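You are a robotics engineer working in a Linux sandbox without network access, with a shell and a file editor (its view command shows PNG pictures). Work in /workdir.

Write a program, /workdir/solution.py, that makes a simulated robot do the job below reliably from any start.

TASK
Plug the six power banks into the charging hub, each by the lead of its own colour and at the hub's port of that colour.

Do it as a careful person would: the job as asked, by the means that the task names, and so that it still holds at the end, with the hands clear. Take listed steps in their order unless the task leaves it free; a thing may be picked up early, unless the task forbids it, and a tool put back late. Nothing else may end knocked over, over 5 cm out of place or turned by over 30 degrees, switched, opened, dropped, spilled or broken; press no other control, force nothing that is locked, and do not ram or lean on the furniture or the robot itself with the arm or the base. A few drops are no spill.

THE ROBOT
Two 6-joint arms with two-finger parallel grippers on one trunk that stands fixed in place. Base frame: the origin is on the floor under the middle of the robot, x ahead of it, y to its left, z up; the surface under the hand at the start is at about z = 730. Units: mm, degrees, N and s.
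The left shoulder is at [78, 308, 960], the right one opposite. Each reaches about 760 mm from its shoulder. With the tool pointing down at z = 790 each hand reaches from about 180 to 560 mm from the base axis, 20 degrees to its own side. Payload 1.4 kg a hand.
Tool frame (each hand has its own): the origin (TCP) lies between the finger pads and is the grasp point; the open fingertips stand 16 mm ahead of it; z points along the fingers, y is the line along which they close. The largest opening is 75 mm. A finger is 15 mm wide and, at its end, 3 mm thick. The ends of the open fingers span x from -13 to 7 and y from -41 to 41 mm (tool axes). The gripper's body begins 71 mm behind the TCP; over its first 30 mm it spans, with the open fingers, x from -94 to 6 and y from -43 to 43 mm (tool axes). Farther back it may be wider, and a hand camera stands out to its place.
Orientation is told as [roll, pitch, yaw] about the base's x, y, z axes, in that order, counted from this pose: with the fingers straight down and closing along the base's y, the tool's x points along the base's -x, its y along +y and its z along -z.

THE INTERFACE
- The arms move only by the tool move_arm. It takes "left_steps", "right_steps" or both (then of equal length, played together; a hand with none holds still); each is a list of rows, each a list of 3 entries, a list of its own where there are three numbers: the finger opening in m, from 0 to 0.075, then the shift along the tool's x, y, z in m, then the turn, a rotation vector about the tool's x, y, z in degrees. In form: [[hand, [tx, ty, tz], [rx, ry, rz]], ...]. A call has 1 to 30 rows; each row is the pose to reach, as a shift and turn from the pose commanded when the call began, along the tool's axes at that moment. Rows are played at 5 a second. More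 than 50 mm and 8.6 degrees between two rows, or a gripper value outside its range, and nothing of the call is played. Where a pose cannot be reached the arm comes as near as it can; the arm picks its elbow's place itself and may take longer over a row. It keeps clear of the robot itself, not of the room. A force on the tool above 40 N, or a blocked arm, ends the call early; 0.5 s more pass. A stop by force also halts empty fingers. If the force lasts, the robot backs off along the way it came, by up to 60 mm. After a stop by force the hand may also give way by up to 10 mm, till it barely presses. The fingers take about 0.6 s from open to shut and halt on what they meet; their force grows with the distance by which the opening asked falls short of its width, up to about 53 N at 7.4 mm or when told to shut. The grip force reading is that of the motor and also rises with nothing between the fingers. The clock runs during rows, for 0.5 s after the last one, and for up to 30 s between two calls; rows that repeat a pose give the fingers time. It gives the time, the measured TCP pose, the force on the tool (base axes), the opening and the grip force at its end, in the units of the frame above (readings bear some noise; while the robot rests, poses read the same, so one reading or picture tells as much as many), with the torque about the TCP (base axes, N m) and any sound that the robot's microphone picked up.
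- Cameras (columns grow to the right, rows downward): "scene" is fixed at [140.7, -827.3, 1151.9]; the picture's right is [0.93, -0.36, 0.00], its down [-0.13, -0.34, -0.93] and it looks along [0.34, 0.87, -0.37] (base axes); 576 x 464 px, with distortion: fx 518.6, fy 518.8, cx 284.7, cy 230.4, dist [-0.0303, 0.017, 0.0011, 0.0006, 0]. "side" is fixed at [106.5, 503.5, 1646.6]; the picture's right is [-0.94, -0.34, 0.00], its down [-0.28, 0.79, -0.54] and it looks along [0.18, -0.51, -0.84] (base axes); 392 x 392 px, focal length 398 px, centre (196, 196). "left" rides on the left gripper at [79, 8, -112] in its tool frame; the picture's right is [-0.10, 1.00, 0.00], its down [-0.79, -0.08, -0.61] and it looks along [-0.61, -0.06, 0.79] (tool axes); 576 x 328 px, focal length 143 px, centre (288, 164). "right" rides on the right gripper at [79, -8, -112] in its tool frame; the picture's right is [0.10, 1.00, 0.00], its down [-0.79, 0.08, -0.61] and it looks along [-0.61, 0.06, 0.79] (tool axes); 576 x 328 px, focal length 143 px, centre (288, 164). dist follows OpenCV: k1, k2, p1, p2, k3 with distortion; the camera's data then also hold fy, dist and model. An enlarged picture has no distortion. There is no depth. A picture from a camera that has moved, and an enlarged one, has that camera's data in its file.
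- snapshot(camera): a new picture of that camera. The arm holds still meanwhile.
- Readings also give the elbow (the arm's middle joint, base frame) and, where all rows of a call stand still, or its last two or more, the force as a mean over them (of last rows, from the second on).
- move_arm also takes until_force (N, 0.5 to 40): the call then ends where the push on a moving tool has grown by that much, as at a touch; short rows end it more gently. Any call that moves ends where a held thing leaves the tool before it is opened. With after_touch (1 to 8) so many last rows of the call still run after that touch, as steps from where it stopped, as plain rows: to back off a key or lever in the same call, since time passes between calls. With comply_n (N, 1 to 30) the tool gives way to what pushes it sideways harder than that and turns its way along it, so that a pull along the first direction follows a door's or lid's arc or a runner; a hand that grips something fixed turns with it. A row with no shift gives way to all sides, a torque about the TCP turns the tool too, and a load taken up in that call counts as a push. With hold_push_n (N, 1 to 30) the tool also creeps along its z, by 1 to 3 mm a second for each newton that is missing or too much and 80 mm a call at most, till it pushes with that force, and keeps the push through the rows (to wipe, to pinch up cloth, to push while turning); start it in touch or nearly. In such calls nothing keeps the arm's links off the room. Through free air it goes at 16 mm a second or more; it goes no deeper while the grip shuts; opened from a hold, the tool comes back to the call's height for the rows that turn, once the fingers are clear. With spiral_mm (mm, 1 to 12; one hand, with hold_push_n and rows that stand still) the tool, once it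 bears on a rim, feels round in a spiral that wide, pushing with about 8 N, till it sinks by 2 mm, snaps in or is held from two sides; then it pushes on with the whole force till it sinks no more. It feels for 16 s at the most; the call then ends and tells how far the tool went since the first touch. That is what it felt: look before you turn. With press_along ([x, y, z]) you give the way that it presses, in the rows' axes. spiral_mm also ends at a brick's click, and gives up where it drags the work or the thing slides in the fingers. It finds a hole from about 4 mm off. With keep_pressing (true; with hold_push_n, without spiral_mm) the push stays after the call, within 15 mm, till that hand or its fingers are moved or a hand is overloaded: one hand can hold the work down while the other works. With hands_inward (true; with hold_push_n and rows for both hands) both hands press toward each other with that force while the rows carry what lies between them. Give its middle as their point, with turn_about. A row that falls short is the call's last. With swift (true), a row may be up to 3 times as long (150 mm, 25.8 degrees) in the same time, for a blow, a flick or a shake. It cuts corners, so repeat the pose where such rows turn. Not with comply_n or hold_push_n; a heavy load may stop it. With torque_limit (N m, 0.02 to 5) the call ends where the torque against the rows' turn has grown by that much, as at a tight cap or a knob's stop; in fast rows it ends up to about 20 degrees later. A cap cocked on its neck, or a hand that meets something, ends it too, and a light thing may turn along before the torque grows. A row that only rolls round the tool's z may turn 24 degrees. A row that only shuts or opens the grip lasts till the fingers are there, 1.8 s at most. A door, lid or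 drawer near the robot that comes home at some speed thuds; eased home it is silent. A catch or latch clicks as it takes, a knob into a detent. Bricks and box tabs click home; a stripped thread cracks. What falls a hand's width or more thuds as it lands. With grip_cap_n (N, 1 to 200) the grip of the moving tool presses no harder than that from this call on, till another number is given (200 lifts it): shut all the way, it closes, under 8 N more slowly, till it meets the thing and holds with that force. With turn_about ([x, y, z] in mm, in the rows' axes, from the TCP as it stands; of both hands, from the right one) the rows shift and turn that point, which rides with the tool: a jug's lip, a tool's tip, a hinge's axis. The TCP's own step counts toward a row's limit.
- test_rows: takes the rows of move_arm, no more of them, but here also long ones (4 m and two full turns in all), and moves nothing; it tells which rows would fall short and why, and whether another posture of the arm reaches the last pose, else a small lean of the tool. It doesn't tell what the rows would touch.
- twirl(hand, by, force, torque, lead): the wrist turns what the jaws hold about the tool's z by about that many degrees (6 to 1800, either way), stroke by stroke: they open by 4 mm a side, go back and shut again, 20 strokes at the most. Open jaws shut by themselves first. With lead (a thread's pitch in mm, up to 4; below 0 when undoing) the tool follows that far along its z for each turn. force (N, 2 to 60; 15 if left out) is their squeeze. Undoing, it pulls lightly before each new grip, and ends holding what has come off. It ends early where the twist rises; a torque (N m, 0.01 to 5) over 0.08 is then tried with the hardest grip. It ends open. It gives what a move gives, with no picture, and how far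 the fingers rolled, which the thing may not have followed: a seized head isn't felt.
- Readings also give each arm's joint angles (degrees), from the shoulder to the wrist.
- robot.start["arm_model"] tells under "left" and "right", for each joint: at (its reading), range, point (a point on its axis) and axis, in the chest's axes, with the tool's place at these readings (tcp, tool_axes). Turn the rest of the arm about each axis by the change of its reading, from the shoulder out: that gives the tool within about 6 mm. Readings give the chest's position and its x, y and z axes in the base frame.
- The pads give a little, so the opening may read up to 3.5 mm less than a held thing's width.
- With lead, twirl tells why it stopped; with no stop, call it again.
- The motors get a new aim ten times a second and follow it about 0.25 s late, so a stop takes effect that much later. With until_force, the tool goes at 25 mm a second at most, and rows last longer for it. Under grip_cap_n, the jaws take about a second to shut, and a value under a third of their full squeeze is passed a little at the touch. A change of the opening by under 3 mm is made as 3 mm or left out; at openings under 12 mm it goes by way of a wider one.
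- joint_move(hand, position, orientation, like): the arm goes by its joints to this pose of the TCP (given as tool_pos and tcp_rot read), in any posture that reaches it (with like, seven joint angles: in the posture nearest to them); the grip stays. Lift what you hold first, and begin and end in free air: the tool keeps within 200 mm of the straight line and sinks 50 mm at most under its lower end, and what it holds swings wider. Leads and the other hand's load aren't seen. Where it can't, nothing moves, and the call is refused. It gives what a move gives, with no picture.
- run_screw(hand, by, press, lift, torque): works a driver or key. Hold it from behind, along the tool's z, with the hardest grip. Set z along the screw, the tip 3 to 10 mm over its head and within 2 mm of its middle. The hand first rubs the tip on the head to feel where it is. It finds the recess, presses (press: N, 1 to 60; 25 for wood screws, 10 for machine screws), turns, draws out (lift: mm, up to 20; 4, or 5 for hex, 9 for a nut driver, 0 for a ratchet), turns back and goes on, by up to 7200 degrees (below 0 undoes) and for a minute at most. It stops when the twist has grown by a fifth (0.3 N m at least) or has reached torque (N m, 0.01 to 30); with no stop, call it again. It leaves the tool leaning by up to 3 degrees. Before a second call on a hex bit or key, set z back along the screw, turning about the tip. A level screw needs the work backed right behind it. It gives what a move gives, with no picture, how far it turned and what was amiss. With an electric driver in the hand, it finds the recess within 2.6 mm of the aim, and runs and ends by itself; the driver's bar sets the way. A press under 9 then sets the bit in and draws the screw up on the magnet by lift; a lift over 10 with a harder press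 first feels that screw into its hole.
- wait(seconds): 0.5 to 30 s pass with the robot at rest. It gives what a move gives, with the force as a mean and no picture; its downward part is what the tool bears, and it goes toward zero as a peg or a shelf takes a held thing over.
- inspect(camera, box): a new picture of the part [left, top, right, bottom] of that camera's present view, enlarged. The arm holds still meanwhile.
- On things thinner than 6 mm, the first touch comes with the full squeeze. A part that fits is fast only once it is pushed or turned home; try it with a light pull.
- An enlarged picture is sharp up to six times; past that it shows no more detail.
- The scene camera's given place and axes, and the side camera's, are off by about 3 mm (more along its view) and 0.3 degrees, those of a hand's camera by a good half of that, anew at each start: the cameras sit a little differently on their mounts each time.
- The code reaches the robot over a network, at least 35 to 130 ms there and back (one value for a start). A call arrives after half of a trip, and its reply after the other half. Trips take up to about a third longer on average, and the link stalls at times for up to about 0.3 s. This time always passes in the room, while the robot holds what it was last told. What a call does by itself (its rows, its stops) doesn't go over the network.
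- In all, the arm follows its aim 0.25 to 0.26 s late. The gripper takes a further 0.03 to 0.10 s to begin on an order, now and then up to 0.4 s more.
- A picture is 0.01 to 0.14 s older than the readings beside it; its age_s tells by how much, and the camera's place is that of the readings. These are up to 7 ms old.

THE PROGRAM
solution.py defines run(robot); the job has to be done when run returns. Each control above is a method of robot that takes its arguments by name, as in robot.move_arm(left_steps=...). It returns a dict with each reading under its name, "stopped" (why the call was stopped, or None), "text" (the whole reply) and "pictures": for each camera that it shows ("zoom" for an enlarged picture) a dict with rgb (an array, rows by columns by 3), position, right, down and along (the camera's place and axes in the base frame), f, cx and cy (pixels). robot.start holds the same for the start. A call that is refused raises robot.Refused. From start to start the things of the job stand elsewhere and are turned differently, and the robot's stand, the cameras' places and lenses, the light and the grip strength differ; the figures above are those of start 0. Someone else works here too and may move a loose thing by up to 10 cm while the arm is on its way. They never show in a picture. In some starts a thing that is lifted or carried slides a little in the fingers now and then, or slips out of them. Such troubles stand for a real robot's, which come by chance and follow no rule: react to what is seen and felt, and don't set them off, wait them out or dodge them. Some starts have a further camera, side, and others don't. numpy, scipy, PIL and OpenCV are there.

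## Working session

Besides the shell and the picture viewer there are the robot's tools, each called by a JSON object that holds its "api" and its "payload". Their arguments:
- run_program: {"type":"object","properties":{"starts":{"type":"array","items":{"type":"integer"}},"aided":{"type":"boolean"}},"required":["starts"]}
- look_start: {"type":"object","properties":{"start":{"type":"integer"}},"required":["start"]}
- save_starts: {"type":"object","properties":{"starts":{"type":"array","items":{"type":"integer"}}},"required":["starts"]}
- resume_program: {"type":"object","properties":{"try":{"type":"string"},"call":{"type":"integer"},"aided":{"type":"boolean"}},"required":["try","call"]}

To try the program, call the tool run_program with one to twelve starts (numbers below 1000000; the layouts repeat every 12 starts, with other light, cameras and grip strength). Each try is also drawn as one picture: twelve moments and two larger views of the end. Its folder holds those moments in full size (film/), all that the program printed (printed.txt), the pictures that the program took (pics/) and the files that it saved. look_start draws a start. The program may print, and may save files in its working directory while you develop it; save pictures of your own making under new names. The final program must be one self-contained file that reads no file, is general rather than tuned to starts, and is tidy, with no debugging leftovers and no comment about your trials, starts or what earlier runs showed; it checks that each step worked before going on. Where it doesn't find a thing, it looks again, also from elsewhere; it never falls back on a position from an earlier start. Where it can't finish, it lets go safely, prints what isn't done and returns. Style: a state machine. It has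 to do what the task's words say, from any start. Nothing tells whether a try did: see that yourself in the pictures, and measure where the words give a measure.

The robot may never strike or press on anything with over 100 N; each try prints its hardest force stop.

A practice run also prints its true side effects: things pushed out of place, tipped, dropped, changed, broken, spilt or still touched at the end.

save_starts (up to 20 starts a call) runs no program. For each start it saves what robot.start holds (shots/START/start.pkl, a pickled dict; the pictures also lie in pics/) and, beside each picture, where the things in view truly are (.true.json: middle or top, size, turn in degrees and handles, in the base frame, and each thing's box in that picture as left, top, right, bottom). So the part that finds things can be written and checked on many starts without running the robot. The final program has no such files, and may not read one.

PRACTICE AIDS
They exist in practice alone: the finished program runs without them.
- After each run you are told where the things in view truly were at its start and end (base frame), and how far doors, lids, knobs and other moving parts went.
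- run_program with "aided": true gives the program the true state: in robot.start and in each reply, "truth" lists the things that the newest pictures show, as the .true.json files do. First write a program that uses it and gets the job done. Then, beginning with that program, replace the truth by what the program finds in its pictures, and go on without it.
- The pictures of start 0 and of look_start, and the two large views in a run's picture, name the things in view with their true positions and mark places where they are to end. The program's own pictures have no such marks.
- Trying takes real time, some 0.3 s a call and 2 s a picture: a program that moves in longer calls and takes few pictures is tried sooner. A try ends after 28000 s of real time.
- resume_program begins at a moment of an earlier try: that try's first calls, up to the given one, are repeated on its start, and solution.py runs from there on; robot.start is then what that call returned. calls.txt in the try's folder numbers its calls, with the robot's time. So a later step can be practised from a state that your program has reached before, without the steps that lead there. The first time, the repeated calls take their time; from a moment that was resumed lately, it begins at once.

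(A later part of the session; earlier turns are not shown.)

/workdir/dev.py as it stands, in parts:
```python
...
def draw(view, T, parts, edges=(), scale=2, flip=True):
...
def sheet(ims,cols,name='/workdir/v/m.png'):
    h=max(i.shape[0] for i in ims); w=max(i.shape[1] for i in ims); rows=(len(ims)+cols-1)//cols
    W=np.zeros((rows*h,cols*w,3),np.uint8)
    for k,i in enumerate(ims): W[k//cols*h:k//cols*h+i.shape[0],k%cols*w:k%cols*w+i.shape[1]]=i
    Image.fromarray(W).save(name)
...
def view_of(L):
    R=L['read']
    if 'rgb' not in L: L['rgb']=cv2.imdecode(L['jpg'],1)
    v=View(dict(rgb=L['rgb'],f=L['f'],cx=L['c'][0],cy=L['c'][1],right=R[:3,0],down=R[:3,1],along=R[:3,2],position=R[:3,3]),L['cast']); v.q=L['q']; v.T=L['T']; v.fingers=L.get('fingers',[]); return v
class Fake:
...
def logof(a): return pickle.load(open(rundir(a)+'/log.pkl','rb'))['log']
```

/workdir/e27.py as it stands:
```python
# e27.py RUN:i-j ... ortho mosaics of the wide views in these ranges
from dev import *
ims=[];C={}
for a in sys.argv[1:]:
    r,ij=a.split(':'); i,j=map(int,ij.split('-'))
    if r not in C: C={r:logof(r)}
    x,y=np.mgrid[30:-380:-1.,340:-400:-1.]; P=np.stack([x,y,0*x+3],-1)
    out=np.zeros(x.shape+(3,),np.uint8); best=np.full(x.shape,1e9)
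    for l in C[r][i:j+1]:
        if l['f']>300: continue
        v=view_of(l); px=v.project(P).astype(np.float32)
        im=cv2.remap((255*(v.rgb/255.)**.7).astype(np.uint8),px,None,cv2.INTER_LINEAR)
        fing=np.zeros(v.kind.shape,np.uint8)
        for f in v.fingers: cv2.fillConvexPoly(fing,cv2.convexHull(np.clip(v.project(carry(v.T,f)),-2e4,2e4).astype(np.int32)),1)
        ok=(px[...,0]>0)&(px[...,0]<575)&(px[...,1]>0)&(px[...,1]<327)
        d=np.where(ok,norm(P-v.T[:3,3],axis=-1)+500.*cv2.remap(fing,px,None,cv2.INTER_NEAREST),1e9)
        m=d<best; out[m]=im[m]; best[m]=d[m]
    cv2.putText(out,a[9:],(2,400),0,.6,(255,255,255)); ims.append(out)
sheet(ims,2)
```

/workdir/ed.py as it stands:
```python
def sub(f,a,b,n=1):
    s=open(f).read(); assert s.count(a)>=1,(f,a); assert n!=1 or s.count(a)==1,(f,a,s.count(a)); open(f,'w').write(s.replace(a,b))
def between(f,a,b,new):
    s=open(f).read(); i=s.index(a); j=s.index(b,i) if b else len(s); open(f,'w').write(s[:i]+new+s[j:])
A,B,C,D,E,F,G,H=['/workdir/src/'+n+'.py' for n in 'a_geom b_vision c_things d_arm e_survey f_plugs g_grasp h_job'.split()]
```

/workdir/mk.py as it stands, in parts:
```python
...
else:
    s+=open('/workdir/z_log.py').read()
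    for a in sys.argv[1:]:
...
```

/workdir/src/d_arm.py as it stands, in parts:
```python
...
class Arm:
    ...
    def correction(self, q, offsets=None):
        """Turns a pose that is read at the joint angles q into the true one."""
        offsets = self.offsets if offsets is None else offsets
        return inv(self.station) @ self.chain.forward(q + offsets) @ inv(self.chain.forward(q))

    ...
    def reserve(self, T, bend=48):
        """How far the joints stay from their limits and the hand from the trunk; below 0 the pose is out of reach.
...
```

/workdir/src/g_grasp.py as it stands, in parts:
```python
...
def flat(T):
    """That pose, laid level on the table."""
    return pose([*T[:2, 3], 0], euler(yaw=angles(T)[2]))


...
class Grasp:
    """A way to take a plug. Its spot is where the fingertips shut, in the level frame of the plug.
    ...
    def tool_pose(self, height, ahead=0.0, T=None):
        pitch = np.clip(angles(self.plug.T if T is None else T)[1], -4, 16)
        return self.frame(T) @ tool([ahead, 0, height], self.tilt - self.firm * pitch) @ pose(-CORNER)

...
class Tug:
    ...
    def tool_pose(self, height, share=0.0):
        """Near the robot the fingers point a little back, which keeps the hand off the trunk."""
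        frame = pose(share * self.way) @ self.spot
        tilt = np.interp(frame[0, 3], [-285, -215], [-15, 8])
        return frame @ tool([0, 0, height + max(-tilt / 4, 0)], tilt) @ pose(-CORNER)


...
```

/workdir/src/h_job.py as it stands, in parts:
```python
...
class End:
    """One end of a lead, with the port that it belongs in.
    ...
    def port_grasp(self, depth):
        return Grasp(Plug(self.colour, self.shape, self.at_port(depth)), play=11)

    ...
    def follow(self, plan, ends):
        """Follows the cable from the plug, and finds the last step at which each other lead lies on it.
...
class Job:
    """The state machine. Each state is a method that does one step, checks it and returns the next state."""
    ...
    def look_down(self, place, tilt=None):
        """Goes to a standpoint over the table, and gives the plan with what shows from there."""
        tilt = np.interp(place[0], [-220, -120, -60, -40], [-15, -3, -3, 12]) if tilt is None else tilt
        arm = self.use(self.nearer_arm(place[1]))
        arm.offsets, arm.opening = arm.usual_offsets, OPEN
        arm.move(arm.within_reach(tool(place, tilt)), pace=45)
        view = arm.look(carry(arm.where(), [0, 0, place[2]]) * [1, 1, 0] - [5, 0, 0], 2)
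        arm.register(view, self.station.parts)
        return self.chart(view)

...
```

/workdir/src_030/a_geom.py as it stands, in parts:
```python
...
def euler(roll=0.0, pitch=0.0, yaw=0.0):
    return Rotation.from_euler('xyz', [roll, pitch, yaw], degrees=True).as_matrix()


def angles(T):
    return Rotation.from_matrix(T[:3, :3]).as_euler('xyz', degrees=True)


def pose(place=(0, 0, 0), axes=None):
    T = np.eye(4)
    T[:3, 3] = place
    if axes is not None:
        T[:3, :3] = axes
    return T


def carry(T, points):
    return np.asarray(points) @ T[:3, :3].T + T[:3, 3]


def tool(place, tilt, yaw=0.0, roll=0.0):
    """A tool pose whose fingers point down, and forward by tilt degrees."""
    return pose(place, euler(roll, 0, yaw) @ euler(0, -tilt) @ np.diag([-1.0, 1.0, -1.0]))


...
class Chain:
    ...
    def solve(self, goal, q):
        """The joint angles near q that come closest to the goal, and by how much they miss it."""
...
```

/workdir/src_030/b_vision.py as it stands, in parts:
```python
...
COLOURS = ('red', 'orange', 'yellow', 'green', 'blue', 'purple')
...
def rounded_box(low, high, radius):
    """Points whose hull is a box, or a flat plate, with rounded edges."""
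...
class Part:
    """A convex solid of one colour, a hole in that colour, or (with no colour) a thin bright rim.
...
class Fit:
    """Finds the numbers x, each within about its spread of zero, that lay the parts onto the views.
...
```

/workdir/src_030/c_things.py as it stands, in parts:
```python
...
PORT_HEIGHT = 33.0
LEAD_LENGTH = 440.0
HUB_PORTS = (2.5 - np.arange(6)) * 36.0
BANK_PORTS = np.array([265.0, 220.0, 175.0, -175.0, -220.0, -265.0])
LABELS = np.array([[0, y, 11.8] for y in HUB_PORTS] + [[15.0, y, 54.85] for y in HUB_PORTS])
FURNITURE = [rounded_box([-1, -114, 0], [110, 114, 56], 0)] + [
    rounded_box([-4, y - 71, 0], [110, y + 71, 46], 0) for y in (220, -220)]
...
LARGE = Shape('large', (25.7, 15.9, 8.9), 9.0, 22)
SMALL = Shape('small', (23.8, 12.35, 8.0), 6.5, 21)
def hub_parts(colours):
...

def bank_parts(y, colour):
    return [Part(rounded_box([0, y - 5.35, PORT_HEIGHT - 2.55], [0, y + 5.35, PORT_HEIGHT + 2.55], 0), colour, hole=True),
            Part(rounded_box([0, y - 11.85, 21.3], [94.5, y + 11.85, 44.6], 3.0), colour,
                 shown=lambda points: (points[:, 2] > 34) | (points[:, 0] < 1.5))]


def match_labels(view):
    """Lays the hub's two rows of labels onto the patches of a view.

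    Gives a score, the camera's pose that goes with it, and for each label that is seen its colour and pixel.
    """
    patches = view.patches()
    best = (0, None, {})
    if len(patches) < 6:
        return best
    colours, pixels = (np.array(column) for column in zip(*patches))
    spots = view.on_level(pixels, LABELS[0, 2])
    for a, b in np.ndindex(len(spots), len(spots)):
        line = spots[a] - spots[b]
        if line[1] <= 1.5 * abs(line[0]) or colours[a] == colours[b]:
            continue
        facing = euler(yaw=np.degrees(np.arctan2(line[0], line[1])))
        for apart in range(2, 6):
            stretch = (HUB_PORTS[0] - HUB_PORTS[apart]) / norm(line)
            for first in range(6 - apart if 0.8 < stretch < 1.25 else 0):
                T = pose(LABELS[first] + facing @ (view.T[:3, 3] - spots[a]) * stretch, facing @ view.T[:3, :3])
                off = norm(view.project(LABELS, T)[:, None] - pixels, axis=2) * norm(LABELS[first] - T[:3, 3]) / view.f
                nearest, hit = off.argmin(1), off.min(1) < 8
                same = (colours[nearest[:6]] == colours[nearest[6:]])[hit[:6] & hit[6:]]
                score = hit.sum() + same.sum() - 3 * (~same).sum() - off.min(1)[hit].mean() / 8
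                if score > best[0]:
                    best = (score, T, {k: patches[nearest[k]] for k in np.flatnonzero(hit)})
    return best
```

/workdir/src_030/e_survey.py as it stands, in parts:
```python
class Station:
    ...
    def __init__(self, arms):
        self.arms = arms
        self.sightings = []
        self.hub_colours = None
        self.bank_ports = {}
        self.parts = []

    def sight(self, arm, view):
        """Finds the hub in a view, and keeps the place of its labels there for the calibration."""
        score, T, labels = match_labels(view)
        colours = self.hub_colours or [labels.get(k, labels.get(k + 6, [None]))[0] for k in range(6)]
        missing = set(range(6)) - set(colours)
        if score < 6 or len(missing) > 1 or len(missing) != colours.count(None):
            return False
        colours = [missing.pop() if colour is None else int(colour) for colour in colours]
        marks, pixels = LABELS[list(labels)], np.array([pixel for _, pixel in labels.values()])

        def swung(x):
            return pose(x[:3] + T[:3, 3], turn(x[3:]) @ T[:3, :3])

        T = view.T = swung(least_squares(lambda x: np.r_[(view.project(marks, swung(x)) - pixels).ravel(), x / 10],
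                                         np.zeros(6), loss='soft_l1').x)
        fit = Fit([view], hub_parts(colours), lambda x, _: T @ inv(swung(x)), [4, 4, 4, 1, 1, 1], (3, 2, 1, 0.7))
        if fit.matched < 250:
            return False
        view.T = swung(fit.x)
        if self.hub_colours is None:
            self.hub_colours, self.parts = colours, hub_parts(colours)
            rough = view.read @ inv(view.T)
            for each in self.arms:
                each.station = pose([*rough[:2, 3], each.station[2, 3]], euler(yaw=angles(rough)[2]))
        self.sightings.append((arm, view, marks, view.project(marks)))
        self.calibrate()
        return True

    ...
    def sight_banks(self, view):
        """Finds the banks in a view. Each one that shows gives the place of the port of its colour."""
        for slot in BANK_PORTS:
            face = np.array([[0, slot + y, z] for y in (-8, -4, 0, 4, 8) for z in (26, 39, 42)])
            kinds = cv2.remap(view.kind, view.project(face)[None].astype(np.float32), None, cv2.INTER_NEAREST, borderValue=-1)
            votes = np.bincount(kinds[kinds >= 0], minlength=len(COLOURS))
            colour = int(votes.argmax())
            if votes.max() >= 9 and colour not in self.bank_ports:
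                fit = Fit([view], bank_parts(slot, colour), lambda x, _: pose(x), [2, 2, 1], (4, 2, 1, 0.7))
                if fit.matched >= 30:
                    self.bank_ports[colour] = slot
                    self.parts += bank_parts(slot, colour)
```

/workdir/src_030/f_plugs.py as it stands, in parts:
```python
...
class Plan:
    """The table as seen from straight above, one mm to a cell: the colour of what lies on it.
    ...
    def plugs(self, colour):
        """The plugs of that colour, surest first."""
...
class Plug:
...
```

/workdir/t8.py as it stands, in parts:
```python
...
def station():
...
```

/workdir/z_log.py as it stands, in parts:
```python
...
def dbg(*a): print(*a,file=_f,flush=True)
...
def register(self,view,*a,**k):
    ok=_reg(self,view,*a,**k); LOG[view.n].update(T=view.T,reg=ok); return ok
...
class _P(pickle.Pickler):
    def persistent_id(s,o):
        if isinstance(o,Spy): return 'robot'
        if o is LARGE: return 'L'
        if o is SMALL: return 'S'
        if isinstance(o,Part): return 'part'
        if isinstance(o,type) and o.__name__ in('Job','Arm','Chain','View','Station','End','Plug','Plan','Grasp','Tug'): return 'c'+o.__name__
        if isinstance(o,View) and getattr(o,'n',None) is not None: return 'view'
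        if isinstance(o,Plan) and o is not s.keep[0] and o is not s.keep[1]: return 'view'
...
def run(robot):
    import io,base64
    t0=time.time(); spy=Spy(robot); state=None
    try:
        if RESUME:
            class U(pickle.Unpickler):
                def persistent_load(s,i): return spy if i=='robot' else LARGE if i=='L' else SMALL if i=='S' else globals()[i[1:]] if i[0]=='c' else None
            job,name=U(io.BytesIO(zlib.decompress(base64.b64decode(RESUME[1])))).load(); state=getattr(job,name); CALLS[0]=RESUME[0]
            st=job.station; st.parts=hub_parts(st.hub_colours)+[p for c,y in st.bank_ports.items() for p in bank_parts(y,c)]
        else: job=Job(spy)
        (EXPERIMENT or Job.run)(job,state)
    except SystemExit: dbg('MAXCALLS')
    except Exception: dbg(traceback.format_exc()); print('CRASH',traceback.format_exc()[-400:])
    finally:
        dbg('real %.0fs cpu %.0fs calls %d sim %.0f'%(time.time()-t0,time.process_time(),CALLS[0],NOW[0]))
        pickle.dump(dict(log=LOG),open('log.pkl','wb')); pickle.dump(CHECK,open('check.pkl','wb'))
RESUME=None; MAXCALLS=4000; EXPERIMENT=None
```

View /workdir/v/m.png

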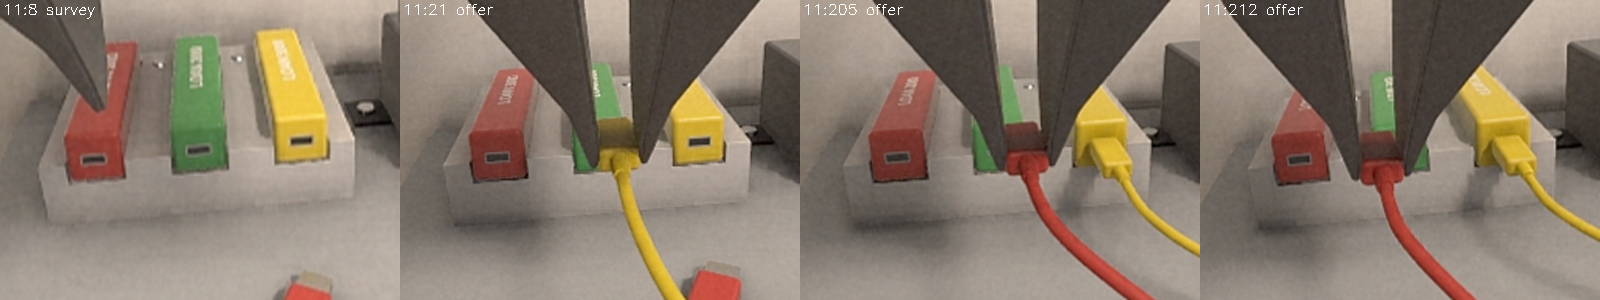

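```bash
cd /workdir && python - <<'E'
from dev import *
L=logof('031_start9'); J=Job(Fake(9))
for a in J.arms:
    l=[l for l in L if l['side']==a.side and l['tag']=='survey'][-1]; a.station=L[20]['station']; a.usual_offsets=l['offsets']
a=J.arms[0]; print(a.chain.limits.T, a.station[:3,3])
def q_of(a,T):
    goal=a.station@T
    swing = a.sign * np.degrees(np.arctan2(*(a.chain.points[0] - goal[:3, 3])[1::-1] * [1, -1]))
    return a.chain.solve(goal, np.array([swing, 40, 90, 30, 90, 0.0]))
for x,y,yaw in((-174,63,93),(-174,63,80),(-174,63,70),(-174,63,60),(-174,130,90),(-100,40,70)):
    g=Grasp(Plug(4,LARGE,pose([x,y,4.4],euler(yaw=yaw))))
    for tilt in(30,15):
        g.tilt=tilt
        print(x,y,yaw,tilt,*q_of(a,g.tool_pose(0)),a.reserve(g.tool_pose(0)).round(1),a.reserve(g.tool_pose(60)).round(1))
r=J.arms[1]
for port in (18,54,90):
  for tilt in (30,40):
    e=End(4,LARGE,port); g=e.port_grasp(8.5); g.tilt=tilt; print(port,tilt,*q_of(r,g.tool_pose(0)))
E
```

```text
[[-148.  -88.    2.  -88.    2. -118.]
 [ 173.  118.  175.   88.  178.  118.]] [529.29  58.42 721.89]
-174 63 93 30 [ 37.89  47.09  97.35  56.38 112.09 118.  ] 70.5158751295372 -70.5 -70.5
-174 63 93 15 [ 32.02  38.66 111.22  38.93 102.18 118.  ] 33.68724390730963 -33.7 -33.7
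-174 63 80 30 [ 39.22  44.43 102.34  49.11 115.79 118.  ] 21.138973830427897 -21.1 -21.1
-174 63 80 15 [ 32.19  37.89 112.59  35.38 103.83 113.22] 6.723623263675726e-05 -6.2 -6.2
-174 63 70 30 [ 39.88  41.99 106.81  42.47 117.99 113.01] 5.591726611935749e-05 -6.0 -6.0
-174 63 70 15 [ 32.24  37.22 113.81  32.31 104.63 102.98] 0.0013734224508529082 4.0 4.0
-174 63 60 30 [ 40.28  39.44 111.55  35.08 119.44 102.19] 0.0013845545009869764 4.8 4.8
-174 63 60 15 [ 32.26  36.54 115.08  29.08 104.98  92.67] 3.9677642955057494e-05 14.3 14.3
-174 130 90 30 [ 29.52  39.89 111.45  44.69 115.7  118.  ] 22.457124051355805 -22.5 -22.5
-174 130 90 15 [ 21.85  33.48 121.1   31.21 103.87 112.87] 6.23440320579242e-05 -5.9 -5.9
-100 40 70 30 [ 35.88  53.84  82.97  52.35 118.7  108.54] 7.750017773862731e-05 -1.5 -1.5
-100 40 70 15 [ 29.46  49.32  90.1   43.19 104.78 100.12] 0.00020702211798297957 6.9 6.9
18 30 [ 43.16  72.44  39.94  44.69 109.88  38.78] 0.0011088262691199998
18 40 [ 45.46  63.08  62.33  23.98 117.11  37.6 ] 0.0004622622957205225
54 30 [ 45.78  91.21   2.    64.09 110.84  41.2 ] 12.169879295273345
54 40 [ 48.09  71.96  44.28  34.35 118.43  40.17] 0.0005272555768289558
90 30 [ 48.16  87.52  10.1   59.17 111.63  43.24] 35.989312583375884
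90 40 [ 50.47  82.99  22.    46.34 119.52  42.4 ] 10.938468950679553
```

```bash
cd /workdir && python e20.py 031_start7; python e20.py 031_start10 | tail -22
```

```text
== 031_start7

rbypog
@36 rL (-144,171,3) t1.50#17 hook39
@39 rL trace
@43 rL (-143,171,3) t1.51#21 L firm ly2x0.91#24 g14.6 go1 !snap F22>8.7
@71 rS (-100,127,76) t1.48#32 L firm ly2x0.86#35 g11.2 go1 !snap F21>7.8
ypbog
@113 yS (-61,-88,-23) t1.51#49 L firm ly3x0.89#53 g11.2 go6 !snap F21>7.5
@154 yL (-54,-27,-54) t1.43#66 L firm ly2x0.88#69 g14.8 go1 !snap F22>8.2
pbog
@197 pL (-76,-185,-13) t1.50#83 R firm ly2x0.91#86 g14.6 go1 !snap F22>8.9
@226 pS (-62,-140,-47) t1.36#94 R firm ly2x0.89#97 g11.2 go3 !snap F21>7.1
obg
@272 oL (-123,205,0) t1.41#113 L firm sn10 ly3x0.93#117 g14.8 go1 !snap F22>9.5
@304 oS (-115,235,66) t1.50#125 L firm drop ly2x0.78#130 g11.2
@327 oS (-198,98,77) t1.50#133 R firm ly6x0.85#140 g11.2 go1 !snap F21>6.8
gb
@379 gL (-148,-230,-5) t1.48#154 R firm drop ly2x0.91#159 g14.8
@402 gL (-164,-208,0) t1.53#162 L firm ly2x0.88#165 g14.6 go2 !snap F22>8.8
@434 gS (-147,-250,-79) t1.41#174 L firm ly6x0.81#181 g11.2 go4 !snap F21>6.6
@477 bS (-90,78,-46) t1.19#192 hook25
@480 bS trace L src(-90,78) at(-179,183) by(-72,126) c-1.6#194 p2.2
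@494 bL (-110,84,-56) t1.15#198 hook26
@497 bL trace L src(-110,84) at(-216,172) by(134,134) c0.5#200 p0.6 T:the fingers shut to 1 mm on its 
@521 bL (-108,84,-55) t1.08#209 hook28
@525 bL trace L src(-108,84) at(-221,171) by(134,134) c0.6#211 p0.6 T:the fingers shut to 1 mm on its 
@538 bL (-107,85,-55) t1.21#215 hook27
@541 bL trace L src(-107,85) at(-220,170) by(134,134) c-0.1#217 p0.8
@555 bS (-99,216,-98) t1.45#221 awk17.6
@558 bS trace L src(-99,216) at(-85,294) by(-130,0) c0.1#223 p2.0
@572 bL (-128,156,-75) t1.14#227 awk14.5
@575 bL trace L src(-128,156) at(-144,201) by(-102,102) c-1.9#229 p1.4 !pop
review gL0.6 gS-0.7 rL-107.5 rS0.3 pL0.8 pS2.1 yL0.3 yS0.3 oL0.8 oS1.3
@624 rL (-45,96,-23) t1.25#255 awk8.3
@627 rL trace L src(-45,96) at(-131,204) by(-102,102) c-1.1#257 p1.4
@641 rL (-200,201,-37) t1.18#261 L firm ly2x0.91#264 g14.6 go3 !snap F22>8.9
@702 bL trace L src(-277,380) at(-264,326) by(124,-124) c-0.6#291 T:its cable is not where it was se
@725 bL lost#297 T:it is not where it was seen
@761 bL trace L src(-278,382) at(-264,328) by(113,-113) c-0.1#317 T:its cable is not where it was se
@784 bL lost#323
@787 bL trace L src(-278,379) at(-262,319) by(113,-113) c-0.7#329 T:its cable is not where it was se
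@836 bL trace L src(-276,379) at(-264,324) by(113,-113) c-0.3#350 p2.2
@859 bL (-157,138,-102) t1.27#354 L firm co6.5 sn24 sh10 ly4x0.68#359 g14.8 go3 !snap F22>8.0
@896 bS (-167,161,11) t1.25#369 L firm co5.6 sn20 sh13 drop ly2x0.76#374 g11.5
@920 bS (-236,153,63) t1.17#377 R firm ly3x0.89#381 g11.2 go2 !snap F21>7.1
review gL-0.2 gS-0.7 bL-0.7 bS0.8 rL-0.4 rS0.0 pL0.1 pS1.8 yL-0.4 yS0.3 oL-0.7 oS1.0
> finish  @988 1210s
real 1428s cpu 66s calls 990 sim 1213
yog
@292 yS (-112,-84,-19) t1.10#120 hook9
@295 yS trace L src(-112,-84) at(-167,-61) by(-74,42) c-2.7#122 p2.2
@309 yL (-98,-33,-38) t1.31#126 awk9.6
@312 yL trace L src(-98,-33) at(-136,-4) by(-28,28) c-3.3#128 p1.6
@326 yS (-176,-55,-47) t1.56#132 L firm ly3x0.89#136 g11.2 go1 !snap F21>6.2
@356 yL (-129,8,-74) t1.50#144 L firm ly2x0.88#147 g14.9 go1 !snap F22>8.7
go
@398 gL (-131,-269,9) t1.33#161 R firm drop ly2x0.91#166 g14.9
@422 gL (-162,-164,30) t1.36#169 R firm drop ly2x0.88#174 g14.9
@445 gL (-163,-166,27) t1.32#177 R firm drop ly2x0.91#182 g14.9
@468 gL (-175,-165,29) t1.42#185 L firm ly2x0.91#188 g14.9 go1 !snap F22>8.8
@498 gS (-115,-244,-77) t1.48#196 R firm drop ly2x0.78#201 g11.2
@521 gS (-139,-203,-71) t1.41#204 L firm ly2x0.83#207 g11.2 go1 !snap F21>7.7
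@552 oL (-41,228,18) t1.48#216 hook11
@555 oL trace L src(-41,228) at(-136,196) by(-100,0) c-2.2#218 p2.2
@569 oL (-136,216,13) t1.44#222 L firm ly2x0.84#225 g14.9 go3 !snap F22>8.5
@601 oS (-108,241,61) t1.43#235 L firm drop ly2x0.86#240 g11.2
@624 oS (-198,83,75) t1.49#243 R firm ly2x0.88#246 g11.2 go1 !snap F21>7.0
review gL0.3 gS1.0 bL-0.2 bS0.0 rL-0.2 rS0.5 pL0.3 pS1.0 yL-0.4 yS0.3 oL-0.4 oS1.3
> finish  @691 847s
real 1011s cpu 45s calls 693 sim 850
```

```bash
cd /workdir && grep "^choose ..." runs/031_start7/out.txt | grep -v "^choose . " | cut -c1-330; python e27.py 031_start7:9-15 031_start7:40-47 031_start7:186-194 031_start7:225-229 031_start7:230-254 031_start7:346-350
```

```text
choose rbypog gL(-150,-238,-6):0.0 gS(-153,-283,-4):0.4 bL(-111,34,-24):10.0r46 bS(-92,74,-24):10.0r49 rL(-143,171,2):10.5b39 rS(-146,123,2):0.6 pL(-75,-185,-10):0.0 pS(-65,-143,-16):-0.0 yL(-44,-47,-23):0.1 yS(-61,-87,-23):0.3 oL(-122,205,0):0.0 oS(-121,250,1):-0.0
choose ypbog gL(-150,-238,-5):0.0 gS(-153,-283,-4):-0.0 bL(-100,57,-63):19.1r26p19 bS(-134,100,127):16.6r41 pL(-75,-185,-11):0.0 pS(-65,-144,-14):-0.0 yL(-44,-47,-22):0.2 yS(-60,-87,-22):1.0 oL(-122,204,0):0.7 oS(-122,249,0):1.1
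choose pbog gL(-151,-237,-6):0.0 gS(-153,-283,-3):0.1 bL(-100,57,-64):18.0y12r22p23 bS(-177,135,148):12.1r8p9y55 pL(-75,-185,-11):0.2 pS(-65,-143,-17):-0.0 oL(-122,204,1):0.9 oS(-122,249,0):0.1
choose obg gL(-151,-238,-7):0.0 gS(-152,-282,-4):0.3 bL(-100,57,-62):18.8y8p19r18 bS(-133,98,-49):13.9r6 oL(-128,200,1):0.0 oS(-121,250,1):-0.0
choose gb gL(-151,-238,-5):0.0 gS(-152,-282,-3):0.4 bL(-100,58,-61):20.1y8r18p19 bS(-90,76,-49):27.1r19y6
```

View /workdir/v/m.png

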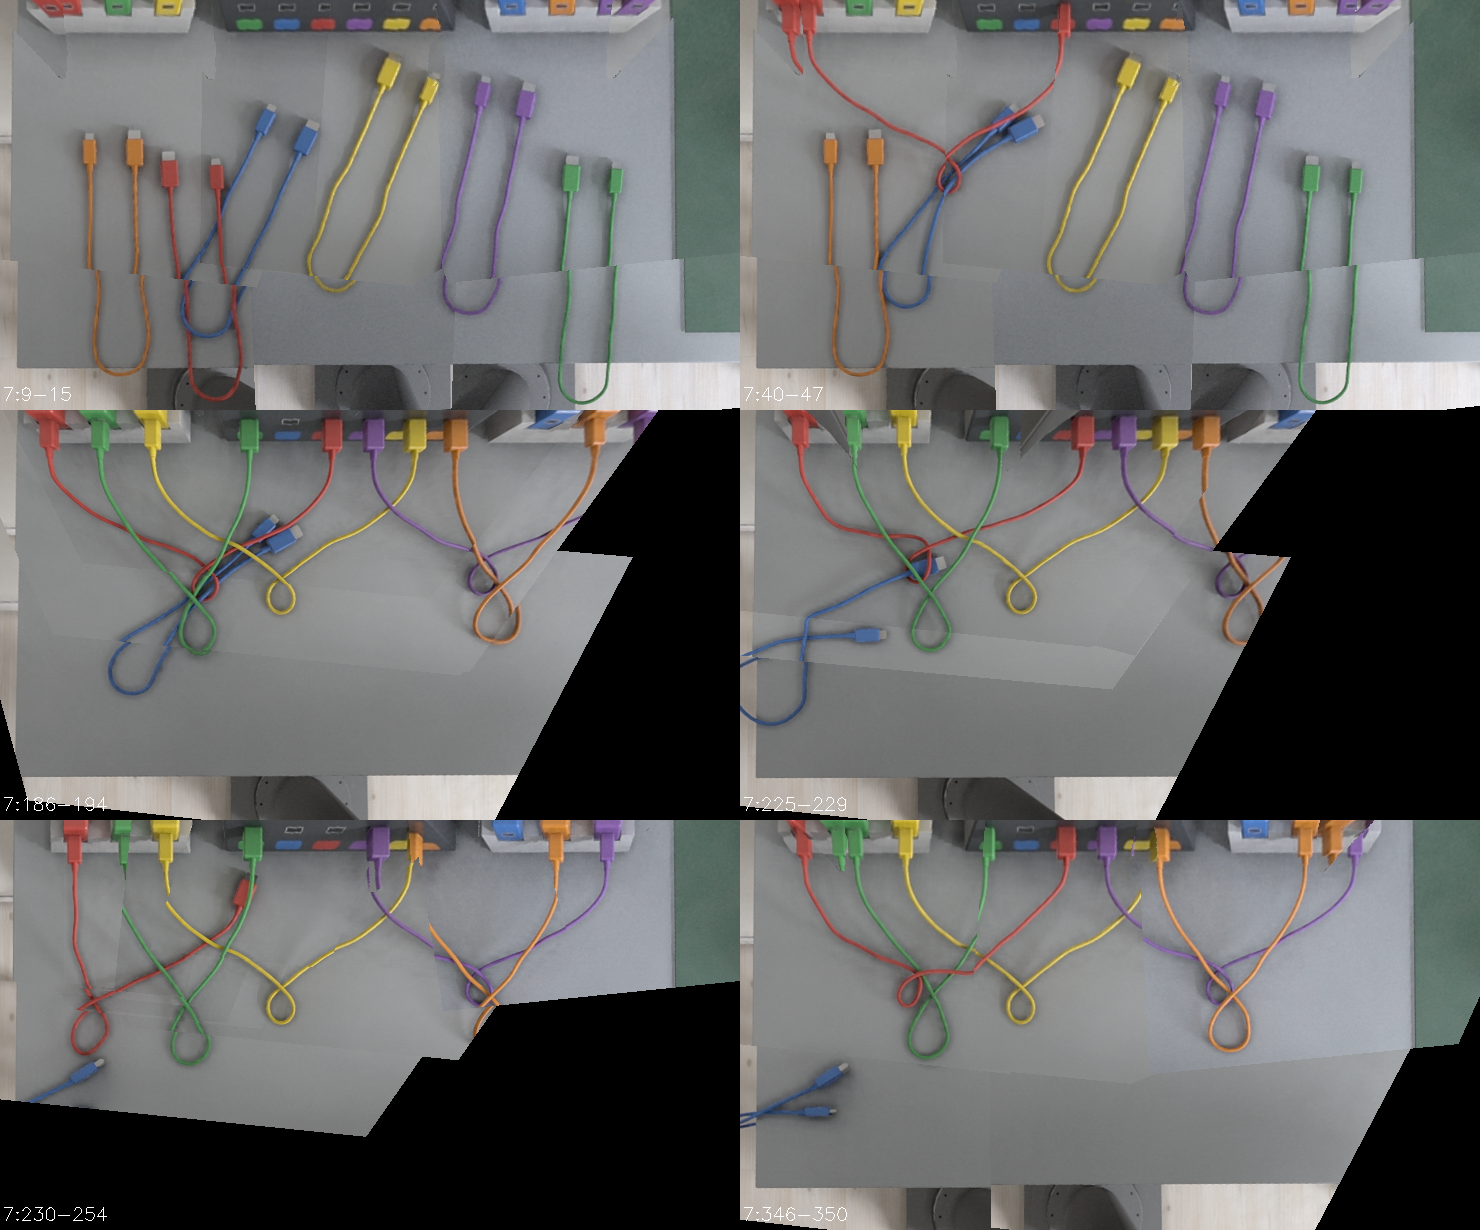

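```bash
cd /workdir
cat > e30.py <<'E'
# where the second plug goes when the first is seated
from dev import *
import re
HP=dict(zip('gbrpyo',HUB_PORTS)); BP=dict(r=265,g=220,y=175,b=-175,o=-220,p=-265)
rows=[]
for d in sorted(glob.glob('runs/03[01]*'))+sorted(glob.glob('runs/026*')):
    last={};cur=None;seated=set();pend=None
    for l in open(d+'/out.txt'):
        if l.startswith('choose'):
            now={k:np.array([float(x),float(y),float(a)]) for k,x,y,a in re.findall(r'(\w[LS])\((-?\d+),(-?\d+),(-?\d+)\)',l)}
            if pend and pend[1] in now:
                f,s,old=pend; rows.append((d[5:],f,old,last.get(f),now[s]))
            pend=None; last.update(now)
        elif l.startswith('> study'): w=l.split(); cur=w[2][0]+w[3][0].upper()
        elif 'snap' in l and cur not in seated:
            seated.add(cur); o=cur[0]+'LS'[cur[1]=='L']
            if o not in seated and o in last: pend=(cur,o,last[o])
for d,f,old,first,new in rows:
    port=np.array([-30,(HP if f[1]=='L' else BP)[f[0]]]); v=old[:2]-port; D=norm(v); a,b=195,205
    t=(D*D+a*a-b*b)/2/D; h=np.sqrt(max(a*a-t*t,0)); n=np.array([-v[1],v[0]])/D
    c=[port+v/D*t+s*h*n for s in(1,-1)]; bend=min(c,key=lambda p:p[0]); yaw=np.degrees(np.arctan2(*(old[:2]-bend)[::-1]))
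    print(d[2:3]+d[9:],f,'dy %4d'%v[1],old.astype(int),'moved',(new[:2]-old[:2]).astype(int),'yaw',int(new[2]),'pred',int(yaw))
E
python e30.py | sort -k4 -n | awk '{printf "%s | ", $0; if (NR%2==0) print ""}' | tr -s ' '
python - <<'E'
from dev import *
L=logof('031_start9'); J=Job(Fake(9))
for a in J.arms: a.station=pose([530,0,725]); a.usual_offsets=np.zeros(6)
a=J.arms[0]
print()
for z,tilt in((16,0),(280,0),(280,20),(340,0),(340,20),(340,35)):
  print('z',z,'radial tilt',tilt)
  for x in(-70,-150,-230,-290):
    row=[]
    for y in(400,300,200,100,0,-100,-200):
        sw=np.degrees(np.arctan2(y-308,x+530-78))
        T=pose([x,y,z],euler(yaw=sw)@euler(0,-tilt)@euler(yaw=-sw)@tool((0,0,0),0,-90)[:3,:3])
        row.append('%4d'%a.reserve(T))
    print(x,*row)
E
```

```text
110 gL dy -385 [-115 -295 8] moved [ 1 52] yaw -77 pred -92 | 66 gL dy -385 [ -78 -295 7] moved [-17 64] yaw -68 pred -83 | 
01 gL dy -381 [-133 -291 8] moved [ 5 37] yaw -77 pred -96 | 02 gL dy -377 [-106 -287 -5] moved [ 1 29] yaw -66 pred -85 | 
64 gL dy -371 [-116 -281 17] moved [-12 35] yaw -67 pred -85 | 17 gL dy -369 [-154 -279 -8] moved [ 6 26] yaw -74 pred -95 | 
60 gL dy -366 [ -88 -276 3] moved [-16 25] yaw -53 pred -77 | 08 gL dy -282 [ -55 -192 3] moved [6 4] yaw -45 pred -51 | 
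03 yS dy -231 [-209 -56 13] moved [30 23] yaw -88 pred -86 | 08 yS dy -230 [-118 -55 9] moved [16 22] yaw -65 pred -60 | 
17 yS dy -222 [-44 -47 -22] moved [-10 20] yaw -53 pred -39 | 111 yS dy -205 [-111 -30 -18] moved [-9 14] yaw -58 pred -57 | 
64 yS dy -190 [-52 -15 -21] moved [13 3] yaw -68 pred -37 | 63 yS dy -186 [-45 -11 12] moved [ 1 10] yaw -45 pred -35 | 
110 yS dy -179 [-133 -4 -37] moved [ 4 11] yaw -73 pred -63 | 19 rS dy -173 [-156 92 -7] moved [21 9] yaw -75 pred -70 | 
01 pL dy -144 [-138 -162 14] moved [35 15] yaw -61 pred -66 | 17 pL dy -125 [ -65 -143 -17] moved [4 4] yaw -46 pred -38 | 
64 pL dy -121 [ -92 -139 31] moved [12 3] yaw -46 pred -50 | 60 pL dy -119 [-115 -137 -19] moved [10 1] yaw -70 pred -60 | 
02 pL dy -97 [-124 -115 -25] moved [10 -3] yaw -75 pred -67 | 111 pL dy -97 [ -75 -115 26] moved [13 5] yaw -52 pred -45 | 
63 pL dy -89 [-107 -107 9] moved [76 7] yaw -30 pred -62 | 19 pL dy -81 [-49 -99 -37] moved [-15 12] yaw -43 pred -31 | 
03 pL dy -79 [-147 -97 17] moved [16 18] yaw -17 pred -80 | 19 yL dy -73 [-159 -127 57] moved [65 63] yaw 79 pred -85 | 
02 yL dy -61 [-163 -115 63] moved [ 63 -25] yaw -22 pred -90 | 60 yL dy -22 [-113 -76 -6] moved [ 58 -19] yaw 3 pred -94 | 
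66 yL dy -16 [-117 -70 0] moved [ 38 -38] yaw -18 pred -98 | 66 bL dy 21 [-77 75 3] moved [39 2] yaw -20 pred 84 | 
66 rL dy 30 [-150 48 0] moved [ 16 -15] yaw 10 pred 98 | 08 bL dy 40 [-106 94 -6] moved [48 18] yaw 2 pred 81 | 
60 bL dy 40 [-46 94 -17] moved [2 2] yaw -32 pred 41 | 01 yL dy 53 [-169 -1 -33] moved [ 16 -42] yaw -27 pred 94 | 
111 bL dy 58 [-59 112 -39] moved [ 0 27] yaw 12 pred 44 | 110 rL dy 80 [-135 98 -18] moved [30 9] yaw 79 pred 76 | 
64 rL dy 82 [-136 100 0] moved [25 8] yaw 78 pred 75 | 110 pS dy 84 [-119 -181 -37] moved [ 81 -62] yaw -1 pred 68 | 
64 bL dy 97 [-51 151 27] moved [0 1] yaw 27 pred 32 | 17 bL dy 101 [-174 155 -107] moved [6 4] yaw 10 pred 83 | 
60 rL dy 101 [-52 119 65] moved [-6 -7] yaw 52 pred 32 | 17 rL dy 105 [-146 123 2] moved [46 3] yaw 77 pred 74 | 
66 pS dy 114 [-106 -151 25] moved [11 4] yaw 67 pred 57 | 01 rL dy 133 [-71 151 3] moved [24 -7] yaw 52 pred 41 | 
02 rL dy 137 [-55 155 19] moved [0 0] yaw 36 pred 34 | 03 rL dy 143 [-73 161 -38] moved [-25 -32] yaw 40 pred 42 | 
63 rL dy 144 [-74 162 -38] moved [-18 -25] yaw 36 pred 42 | 19 bS dy 170 [-167 -5 22] moved [ 0 -13] yaw 86 pred 74 | 
111 rL dy 174 [-96 192 -39] moved [-13 -9] yaw 59 pred 51 | 08 pS dy 178 [-33 -87 2] moved [ -6 -11] yaw 44 pred 30 | 
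08 rL dy 185 [-131 203 0] moved [ 5 -15] yaw 19 pred 62 | 110 bS dy 199 [-46 24 36] moved [-3 -1] yaw 44 pred 36 | 
01 bS dy 200 [-78 25 -17] moved [ 6 -7] yaw 52 pred 46 | 02 bS dy 204 [-91 29 24] moved [ 12 -29] yaw 69 pred 51 | 
03 bS dy 206 [-27 31 5] moved [ 4 -1] yaw 46 pred 32 | 63 bS dy 208 [-27 33 7] moved [ 11 -16] yaw 60 pred 32 | 
111 oL dy 245 [-180 155 -38] moved [ 20 -49] yaw 84 pred 78 | 19 oL dy 337 [-151 247 -12] moved [ 5 -23] yaw 73 pred 83 | 
17 oL dy 340 [-121 250 1] moved [ 7 -17] yaw 61 pred 77 | 02 oL dy 341 [-161 251 -3] moved [ 7 -15] yaw 73 pred 87 | 
64 oL dy 347 [-108 257 17] moved [ -3 -15] yaw 59 pred 76 | 60 oL dy 349 [-98 259 28] moved [ -6 -21] yaw 62 pred 74 | 
110 oL dy 351 [-98 261 2] moved [ -9 -22] yaw 60 pred 75 | 08 oL dy 367 [-184 277 36] moved [ 2 -32] yaw 86 pred 107 | 
66 oL dy 367 [-153 277 23] moved [ 19 -32] yaw 81 pred 94 | 63 oL dy 373 [-132 283 48] moved [ -2 -38] yaw 78 pred 90 | 
03 oL dy 374 [-134 284 22] moved [ 1 -37] yaw 75 pred 91 | 
z 16 radial tilt 0
-70   12   26   39   24  -13  -53 -116
-150   10   27   44   43   24  -12  -81
-230    6   24   33   50   40    5  -51
-290    2    2    2    2    2    2  -34
z 280 radial tilt 0
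-70  -13  -11  -42 -149 -107  -98 -160
-150   -2   -2   -3  -11 -147  -68 -122
-230   -1   -1   -1   -3  -32 -123  -97
-290   -4   -4   -1   -1   -7 -142  -85
z 280 radial tilt 20
-70   12   21   18   14  -13  -46 -103
-150   11   21   20   19   13  -32  -71
-230    8   16   18   19   17    1  -45
-290    6    9   13   18   18   11  -29
z 340 radial tilt 0
-70 -141 -142 -200 -165 -129 -122 -180
-150  -59  -58  -80 -147 -163 -124 -144
-230  -44  -44  -45  -72 -111 -141 -121
-290  -57  -58  -46  -50 -157 -158 -109
z 340 radial tilt 20
-70    7    6    4   -3  -61  -71 -129
-150    9    7    7    4   -5  -52  -97
-230    5    3    4    5    2  -79  -69
-290    0   -2    0    4    4   -5  -48
z 340 radial tilt 35
-70   12   26   28   25    6  -21  -75
-150   11   26   26   26   24   -5  -45
-230    9   18   20   24   25   14  -21
-290    9    8   13   20   24   22   -4
```

```bash
cd /workdir && cp -r src src_031 && cat > e31.py <<'E'
from dev import *
for r in sys.argv[1:]:
    L=logof(r); plan=None; plugs=[]
    for l in L[9:16]:
        plan=Plan(view_of(l),FURNITURE,(),plan)
        plugs+=[p for c in range(6) for p in plan.plugs(c) if p.T[0,3]<-22 and all(norm(p.T[:3,3]-o.T[:3,3])>15 for o in plugs)]
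    out=[]
    for p in sorted(plugs,key=lambda p:p.colour):
        line=plan.follow(p.colour,flat(p.T))
        if len(line)<30: out.append('%s short'%COLOURS[p.colour][0]); continue
        ch=norm(line[20:]-line[:-20],axis=1); k=ch.argmin()+10
        out.append('%s%s n%d k%d ch%d d%d x%d'%(COLOURS[p.colour][0],p.shape.name[0],len(line),k,ch.min(),norm(line[k]-line[0]),line[k][0]))
    print(r,' | '.join(out))
E
python e31.py 031_start7 031_start9 031_start10 031_start11 030_start3
```

```text
031_start7 rl n110 k60 ch48 d229 x-369 | rs n110 k60 ch48 d220 x-367 | os n110 k59 ch50 d223 x-343 | ol n110 k60 ch52 d221 x-343 | os n110 k57 ch52 d213 x-344 | ys n110 k59 ch46 d221 x-258 | yl n110 k58 ch46 d220 x-257 | gl n110 k60 ch45 d224 x-371 | gs n110 k60 ch45 d224 x-371 | bs n110 k61 ch49 d221 x-304 | bl n110 k58 ch48 d219 x-304 | bs n110 k26 ch10 d95 x-83 | pl n67 k56 ch54 d214 x-283 | ps n110 k57 ch47 d217 x-280
031_start9 rs n110 k60 ch49 d220 x-371 | rl n110 k59 ch50 d224 x-372 | ol n110 k60 ch51 d220 x-370 | os n110 k59 ch50 d221 x-372 | ys n110 k61 ch44 d232 x-301 | yl n110 k60 ch44 d223 x-301 | gl n110 k59 ch47 d227 x-385 | gs n110 k62 ch48 d230 x-386 | bs n110 k61 ch47 d225 x-270 | bl n110 k58 ch47 d222 x-269 | ps n110 k58 ch54 d216 x-246 | pl n109 k59 ch54 d214 x-246
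031_start10 rl n110 k58 ch48 d219 x-343 | rs n110 k60 ch48 d227 x-345 | ol n110 k59 ch51 d220 x-256 | os n110 k59 ch51 d222 x-256 | ys n110 k60 ch47 d218 x-294 | yl n110 k59 ch47 d226 x-297 | gl n110 k60 ch49 d228 x-329 | gs n110 k61 ch49 d231 x-329 | bs n110 k61 ch53 d227 x-271 | bl n110 k58 ch53 d222 x-267 | ps n105 k57 ch54 d212 x-274 | pl n110 k57 ch54 d209 x-272
031_start11 rl n110 k58 ch49 d217 x-275 | rs n110 k59 ch49 d223 x-277 | ol n110 k61 ch51 d224 x-323 | os n110 k59 ch51 d217 x-321 | o short | yl n110 k59 ch45 d224 x-327 | ys n110 k60 ch44 d219 x-326 | gl n110 k60 ch47 d224 x-275 | gs n110 k60 ch47 d224 x-274 | bs n110 k62 ch49 d229 x-292 | bl n110 k58 ch49 d219 x-292 | ps n108 k60 ch51 d224 x-262 | pl n110 k60 ch52 d221 x-263
030_start3 rs n110 k58 ch47 d209 x-262 | rl n110 k59 ch47 d223 x-264 | ol n110 k61 ch52 d221 x-332 | os n109 k58 ch51 d221 x-331 | yl n110 k59 ch44 d225 x-256 | ys n110 k59 ch44 d225 x-255 | gs n110 k60 ch47 d227 x-275 | gl n110 k60 ch48 d224 x-274 | bl n110 k58 ch49 d221 x-248 | bs n110 k61 ch50 d221 x-246 | ps n110 k60 ch53 d222 x-313 | pl n110 k61 ch53 d227 x-314
```

```bash
cd /workdir && python - <<'E'
from ed import *
# ---- banks that have slid
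sub(C,"LEAD_LENGTH = 440.0\n","LEAD_LENGTH = 440.0\nLEG = 222.0  # a loose lead lies as a U; this far its plugs are from the bend\n")
between(C,"def bank_parts(y, colour):","def match_labels",'''def bank_parts(colour, T):
    """The port and the body of a bank. T is the level pose under the middle of its front."""
    port = rounded_box([0, -5.35, PORT_HEIGHT - 2.55], [0, 5.35, PORT_HEIGHT + 2.55], 0)
    return [Part(carry(T, port), colour, hole=True),
            Part(carry(T, rounded_box([0, -11.85, 21.3], BANK_BACK + [0, 11.85, 44.6], 3.0)), colour,
                 shown=lambda points: (points[:, 2] > 34) | (points[:, 0] < T[0, 3] + 1.5))]


''')
sub(C,"LABELS = np.array(","BANK_BACK = np.array([94.5, 0, 0])\nLABELS = np.array(")
sub(E,"""        self.bank_ports = {}
        self.parts = []
""","""        self.bank_ports, self.bank_poses = {}, {}

    def parts(self, without=()):
        \"\"\"The parts of the hub and of the banks, without the banks of these colours.\"\"\"
        return hub_parts(self.hub_colours) + [part for colour, T in self.bank_poses.items() if colour not in without
                                              for part in bank_parts(colour, T)]
""")
sub(E,"self.hub_colours, self.parts = colours, hub_parts(colours)","self.hub_colours = colours")
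between(E,"                fit = Fit([view], bank_parts(slot, colour)",None,'''                fit = Fit([view], bank_parts(colour, pose([0, slot, 0])), lambda x, _: pose(x), [2, 2, 1], (4, 2, 1, 0.7))
                if fit.matched >= 30:
                    self.bank_ports[colour], self.bank_poses[colour] = slot, pose([0, slot, 0])

    def follow_bank(self, view, colour):
        """Finds how far its lead has drawn a bank out of the rack. One that doesn't show is no landmark any more."""
        def slid(x):
            return pose(BANK_BACK + [x[0], self.bank_ports[colour], 0], euler(yaw=x[1])) @ pose(-BANK_BACK)

        found = []
        for out in range(0, 31, 5):
            start = np.array([-out, 0.0])
            fit = Fit([view], bank_parts(colour, slid(start))[1:], lambda x, _: slid(start + x) @ inv(slid(start)),
                      [3, 1], (3, 1.5, 0.7))
            found.append((fit.matched - out / 5, start + fit.x))
        matched, slide = max(found, key=lambda each: each[0])
        dbg('  bank', COLOURS[colour], slide, matched)  #D
        self.bank_poses[colour] = slid(slide * (norm(slide / [1.3, 0.6]) > 1))
        if matched < 15:
            del self.bank_poses[colour]
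''')
sub(H,"self.station.parts","self.station.parts()",n=0)
sub('z_log.py',"            st=job.station; st.parts=hub_parts(st.hub_colours)+[p for c,y in st.bank_ports.items() for p in bank_parts(y,c)]\n","")
sub('z_log.py',"'Grasp','Tug')","'Grasp','Tug','Hoist')")
E
cat > e32.py <<'E'
from dev import *
import dev
dev.dbg=print
L=logof('031_start11'); J=Job(Fake(11)); S=J.station; a=J.arms[0]
S.hub_colours=[3,4,0,5,2,1]
def reset():
    S.bank_ports=dict(zip((0,3,2,4,1,5),BANK_PORTS)); S.bank_poses={c:pose([0,y,0]) for c,y in S.bank_ports.items()}
def at(i):
    l=L[i]; a.station=l['station']; a.offsets=l['offsets'].copy(); v=view_of(l); v.T=a.correction(v.q)@v.read; return v
for i,near in ((205,210),(220,226),(235,241),(251,257),(21,26)):
    reset(); v=at(i); print(i,a.register(v,S.parts(without=[2])),end=' '); S.follow_bank(v,2); a.register(v,S.parts())
    w=view_of(L[near]); old=w.T
    for k in range(3): w.T=a.correction(w.q)@w.read; a.register(w,S.parts(),(3,1.5,.7),least=35)
    if 'plug' in L[near]: print('   tip was',carry(L[near]['plug'],SMALL.tip)-[0,265,33],'now',carry(w.T@inv(old)@L[near]['plug'],SMALL.tip)-[0,265,33])
E
python e32.py
```

```text
205 True   bank yellow [-1.09  0.73] 19.0
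   tip was [ 1.53  0.51 -0.34] now [-3.02  2.46  1.54]
220 True   bank yellow [-1.06  0.7 ] 19.0
   tip was [ 1.1   0.55 -1.23] now [-5.29  3.3   1.35]
235 True   bank yellow [-0.65  0.75] 18.0
   tip was [ 1.4   0.43 -0.8 ] now [-4.17  2.64  1.45]
251 True   bank yellow [1.93 1.6 ] 14.0
   tip was [ 0.74 -0.21 -0.41] now [-11.17   4.59   4.69]
21 True   bank yellow [1.4 0.3] 21.0
   tip was [  7.73 -91.3    1.53] now [  7.77 -91.3    1.48]
```

```bash
cd /workdir && python - <<'E'
from ed import *
sub(E,"self.bank_ports, self.bank_poses = {}, {}","self.bank_ports = {}")
sub(E,"""[part for colour, T in self.bank_poses.items() if colour not in without
                                              for part in bank_parts(colour, T)]""","""[part for colour, slot in self.bank_ports.items() if colour not in without
                                              for part in bank_parts(colour, pose([0, slot, 0]))]""")
sub(E,"self.bank_ports[colour], self.bank_poses[colour] = slot, pose([0, slot, 0])","self.bank_ports[colour] = slot")
between(E,"    def follow_bank(",None,'''    def bank_as_seen(self, view, colour):
        """The parts of a bank where a view shows them, as its lead may have drawn it some way out of the rack."""
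        found = []
        for out in range(0, 31, 5):
            start = pose([-out, self.bank_ports[colour], 0])

            def slid(x, _=None):
                return start @ pose(x[:3], euler(yaw=x[3])) @ inv(start)

            fit = Fit([view], bank_parts(colour, start), slid, [3, 1.5, 0.7, 1], (3, 1.5, 0.7, 0.7))
            found.append((fit.matched - out / 3, slid(fit.x) @ start))
        matched, T = max(found, key=lambda each: each[0])
        dbg('  bank', COLOURS[colour], T[:3, 3], angles(T)[2].round(1), int(matched))  #D
        return bank_parts(colour, T) if matched >= 15 else []
''')
sub(C,"BANK_BACK = np.array([94.5, 0, 0])\n","")
sub(C,"BANK_BACK + [0, 11.85, 44.6]","[94.5, 11.85, 44.6]")
sub('z_log.py',"CALLS[0]=RESUME[0]\n","CALLS[0]=RESUME[0]\n            job.station.__dict__.pop('parts',None)\n")
E
cat > e32.py <<'E'
from dev import *
import dev
dev.dbg=print
L=logof('031_start11'); J=Job(Fake(11)); S=J.station; a=J.arms[0]
S.hub_colours=[3,4,0,5,2,1]; S.bank_ports=dict(zip((0,3,2,4,1,5),BANK_PORTS))
def at(i,off=True):
    l=L[i]; a.station=l['station']
    if off: a.offsets=l['offsets'].copy()
    v=view_of(l); v.T=a.correction(v.q)@v.read; return v
ims=[]
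for i,near in ((205,210),(220,226),(235,241),(251,257)):
    v=at(i); print(i,a.register(v,S.parts(without=[2])),end=' ')
    v=at(i+2,0); print(a.register(v,S.parts(without=[2,3]),(3,1.5,.7),least=10))
    marks=S.parts(without=[2,3])+S.bank_as_seen(v,2)+S.bank_as_seen(v,3)
    ims.append(draw(v,pose(),marks,scale=1.5))
    w=view_of(L[near]); old=w.T
    for k in range(3): w.T=a.correction(w.q)@w.read; a.register(w,marks,(2,1,.6),least=35)
    if 'plug' in L[near]: print('   tip was',carry(L[near]['plug'],SMALL.tip)-[0,265,33],'now',carry(w.T@inv(old)@L[near]['plug'],SMALL.tip)-[0,265,33])
sheet(ims[:2],2)
E
python e32.py
```

```text
205 True True
  bank yellow [ -2.63 173.5   -0.16] 1.0 60
  bank green [ -1.69 220.44   0.45] 0.4 36
   tip was [ 1.53  0.51 -0.34] now [-5.62  3.17  2.57]
220 True True
  bank yellow [ -2.8  173.44  -0.14] 1.0 60
  bank green [ -0.87 219.97   0.03] 0.2 36
   tip was [ 1.1   0.55 -1.23] now [-6.9   3.52  1.99]
235 True True
  bank yellow [ -2.46 172.94   0.08] 1.0 52
  bank green [ -1.79 219.81   0.54] 0.2 32
   tip was [ 1.4   0.43 -0.8 ] now [-7.    2.82  2.57]
251 True True
  bank yellow [ -2.78 173.46  -0.3 ] 0.7 60
  bank green [ -1.91 220.31   0.4 ] 0.2 37
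   tip was [ 0.74 -0.21 -0.41] now [-5.98  2.23  2.32]
```

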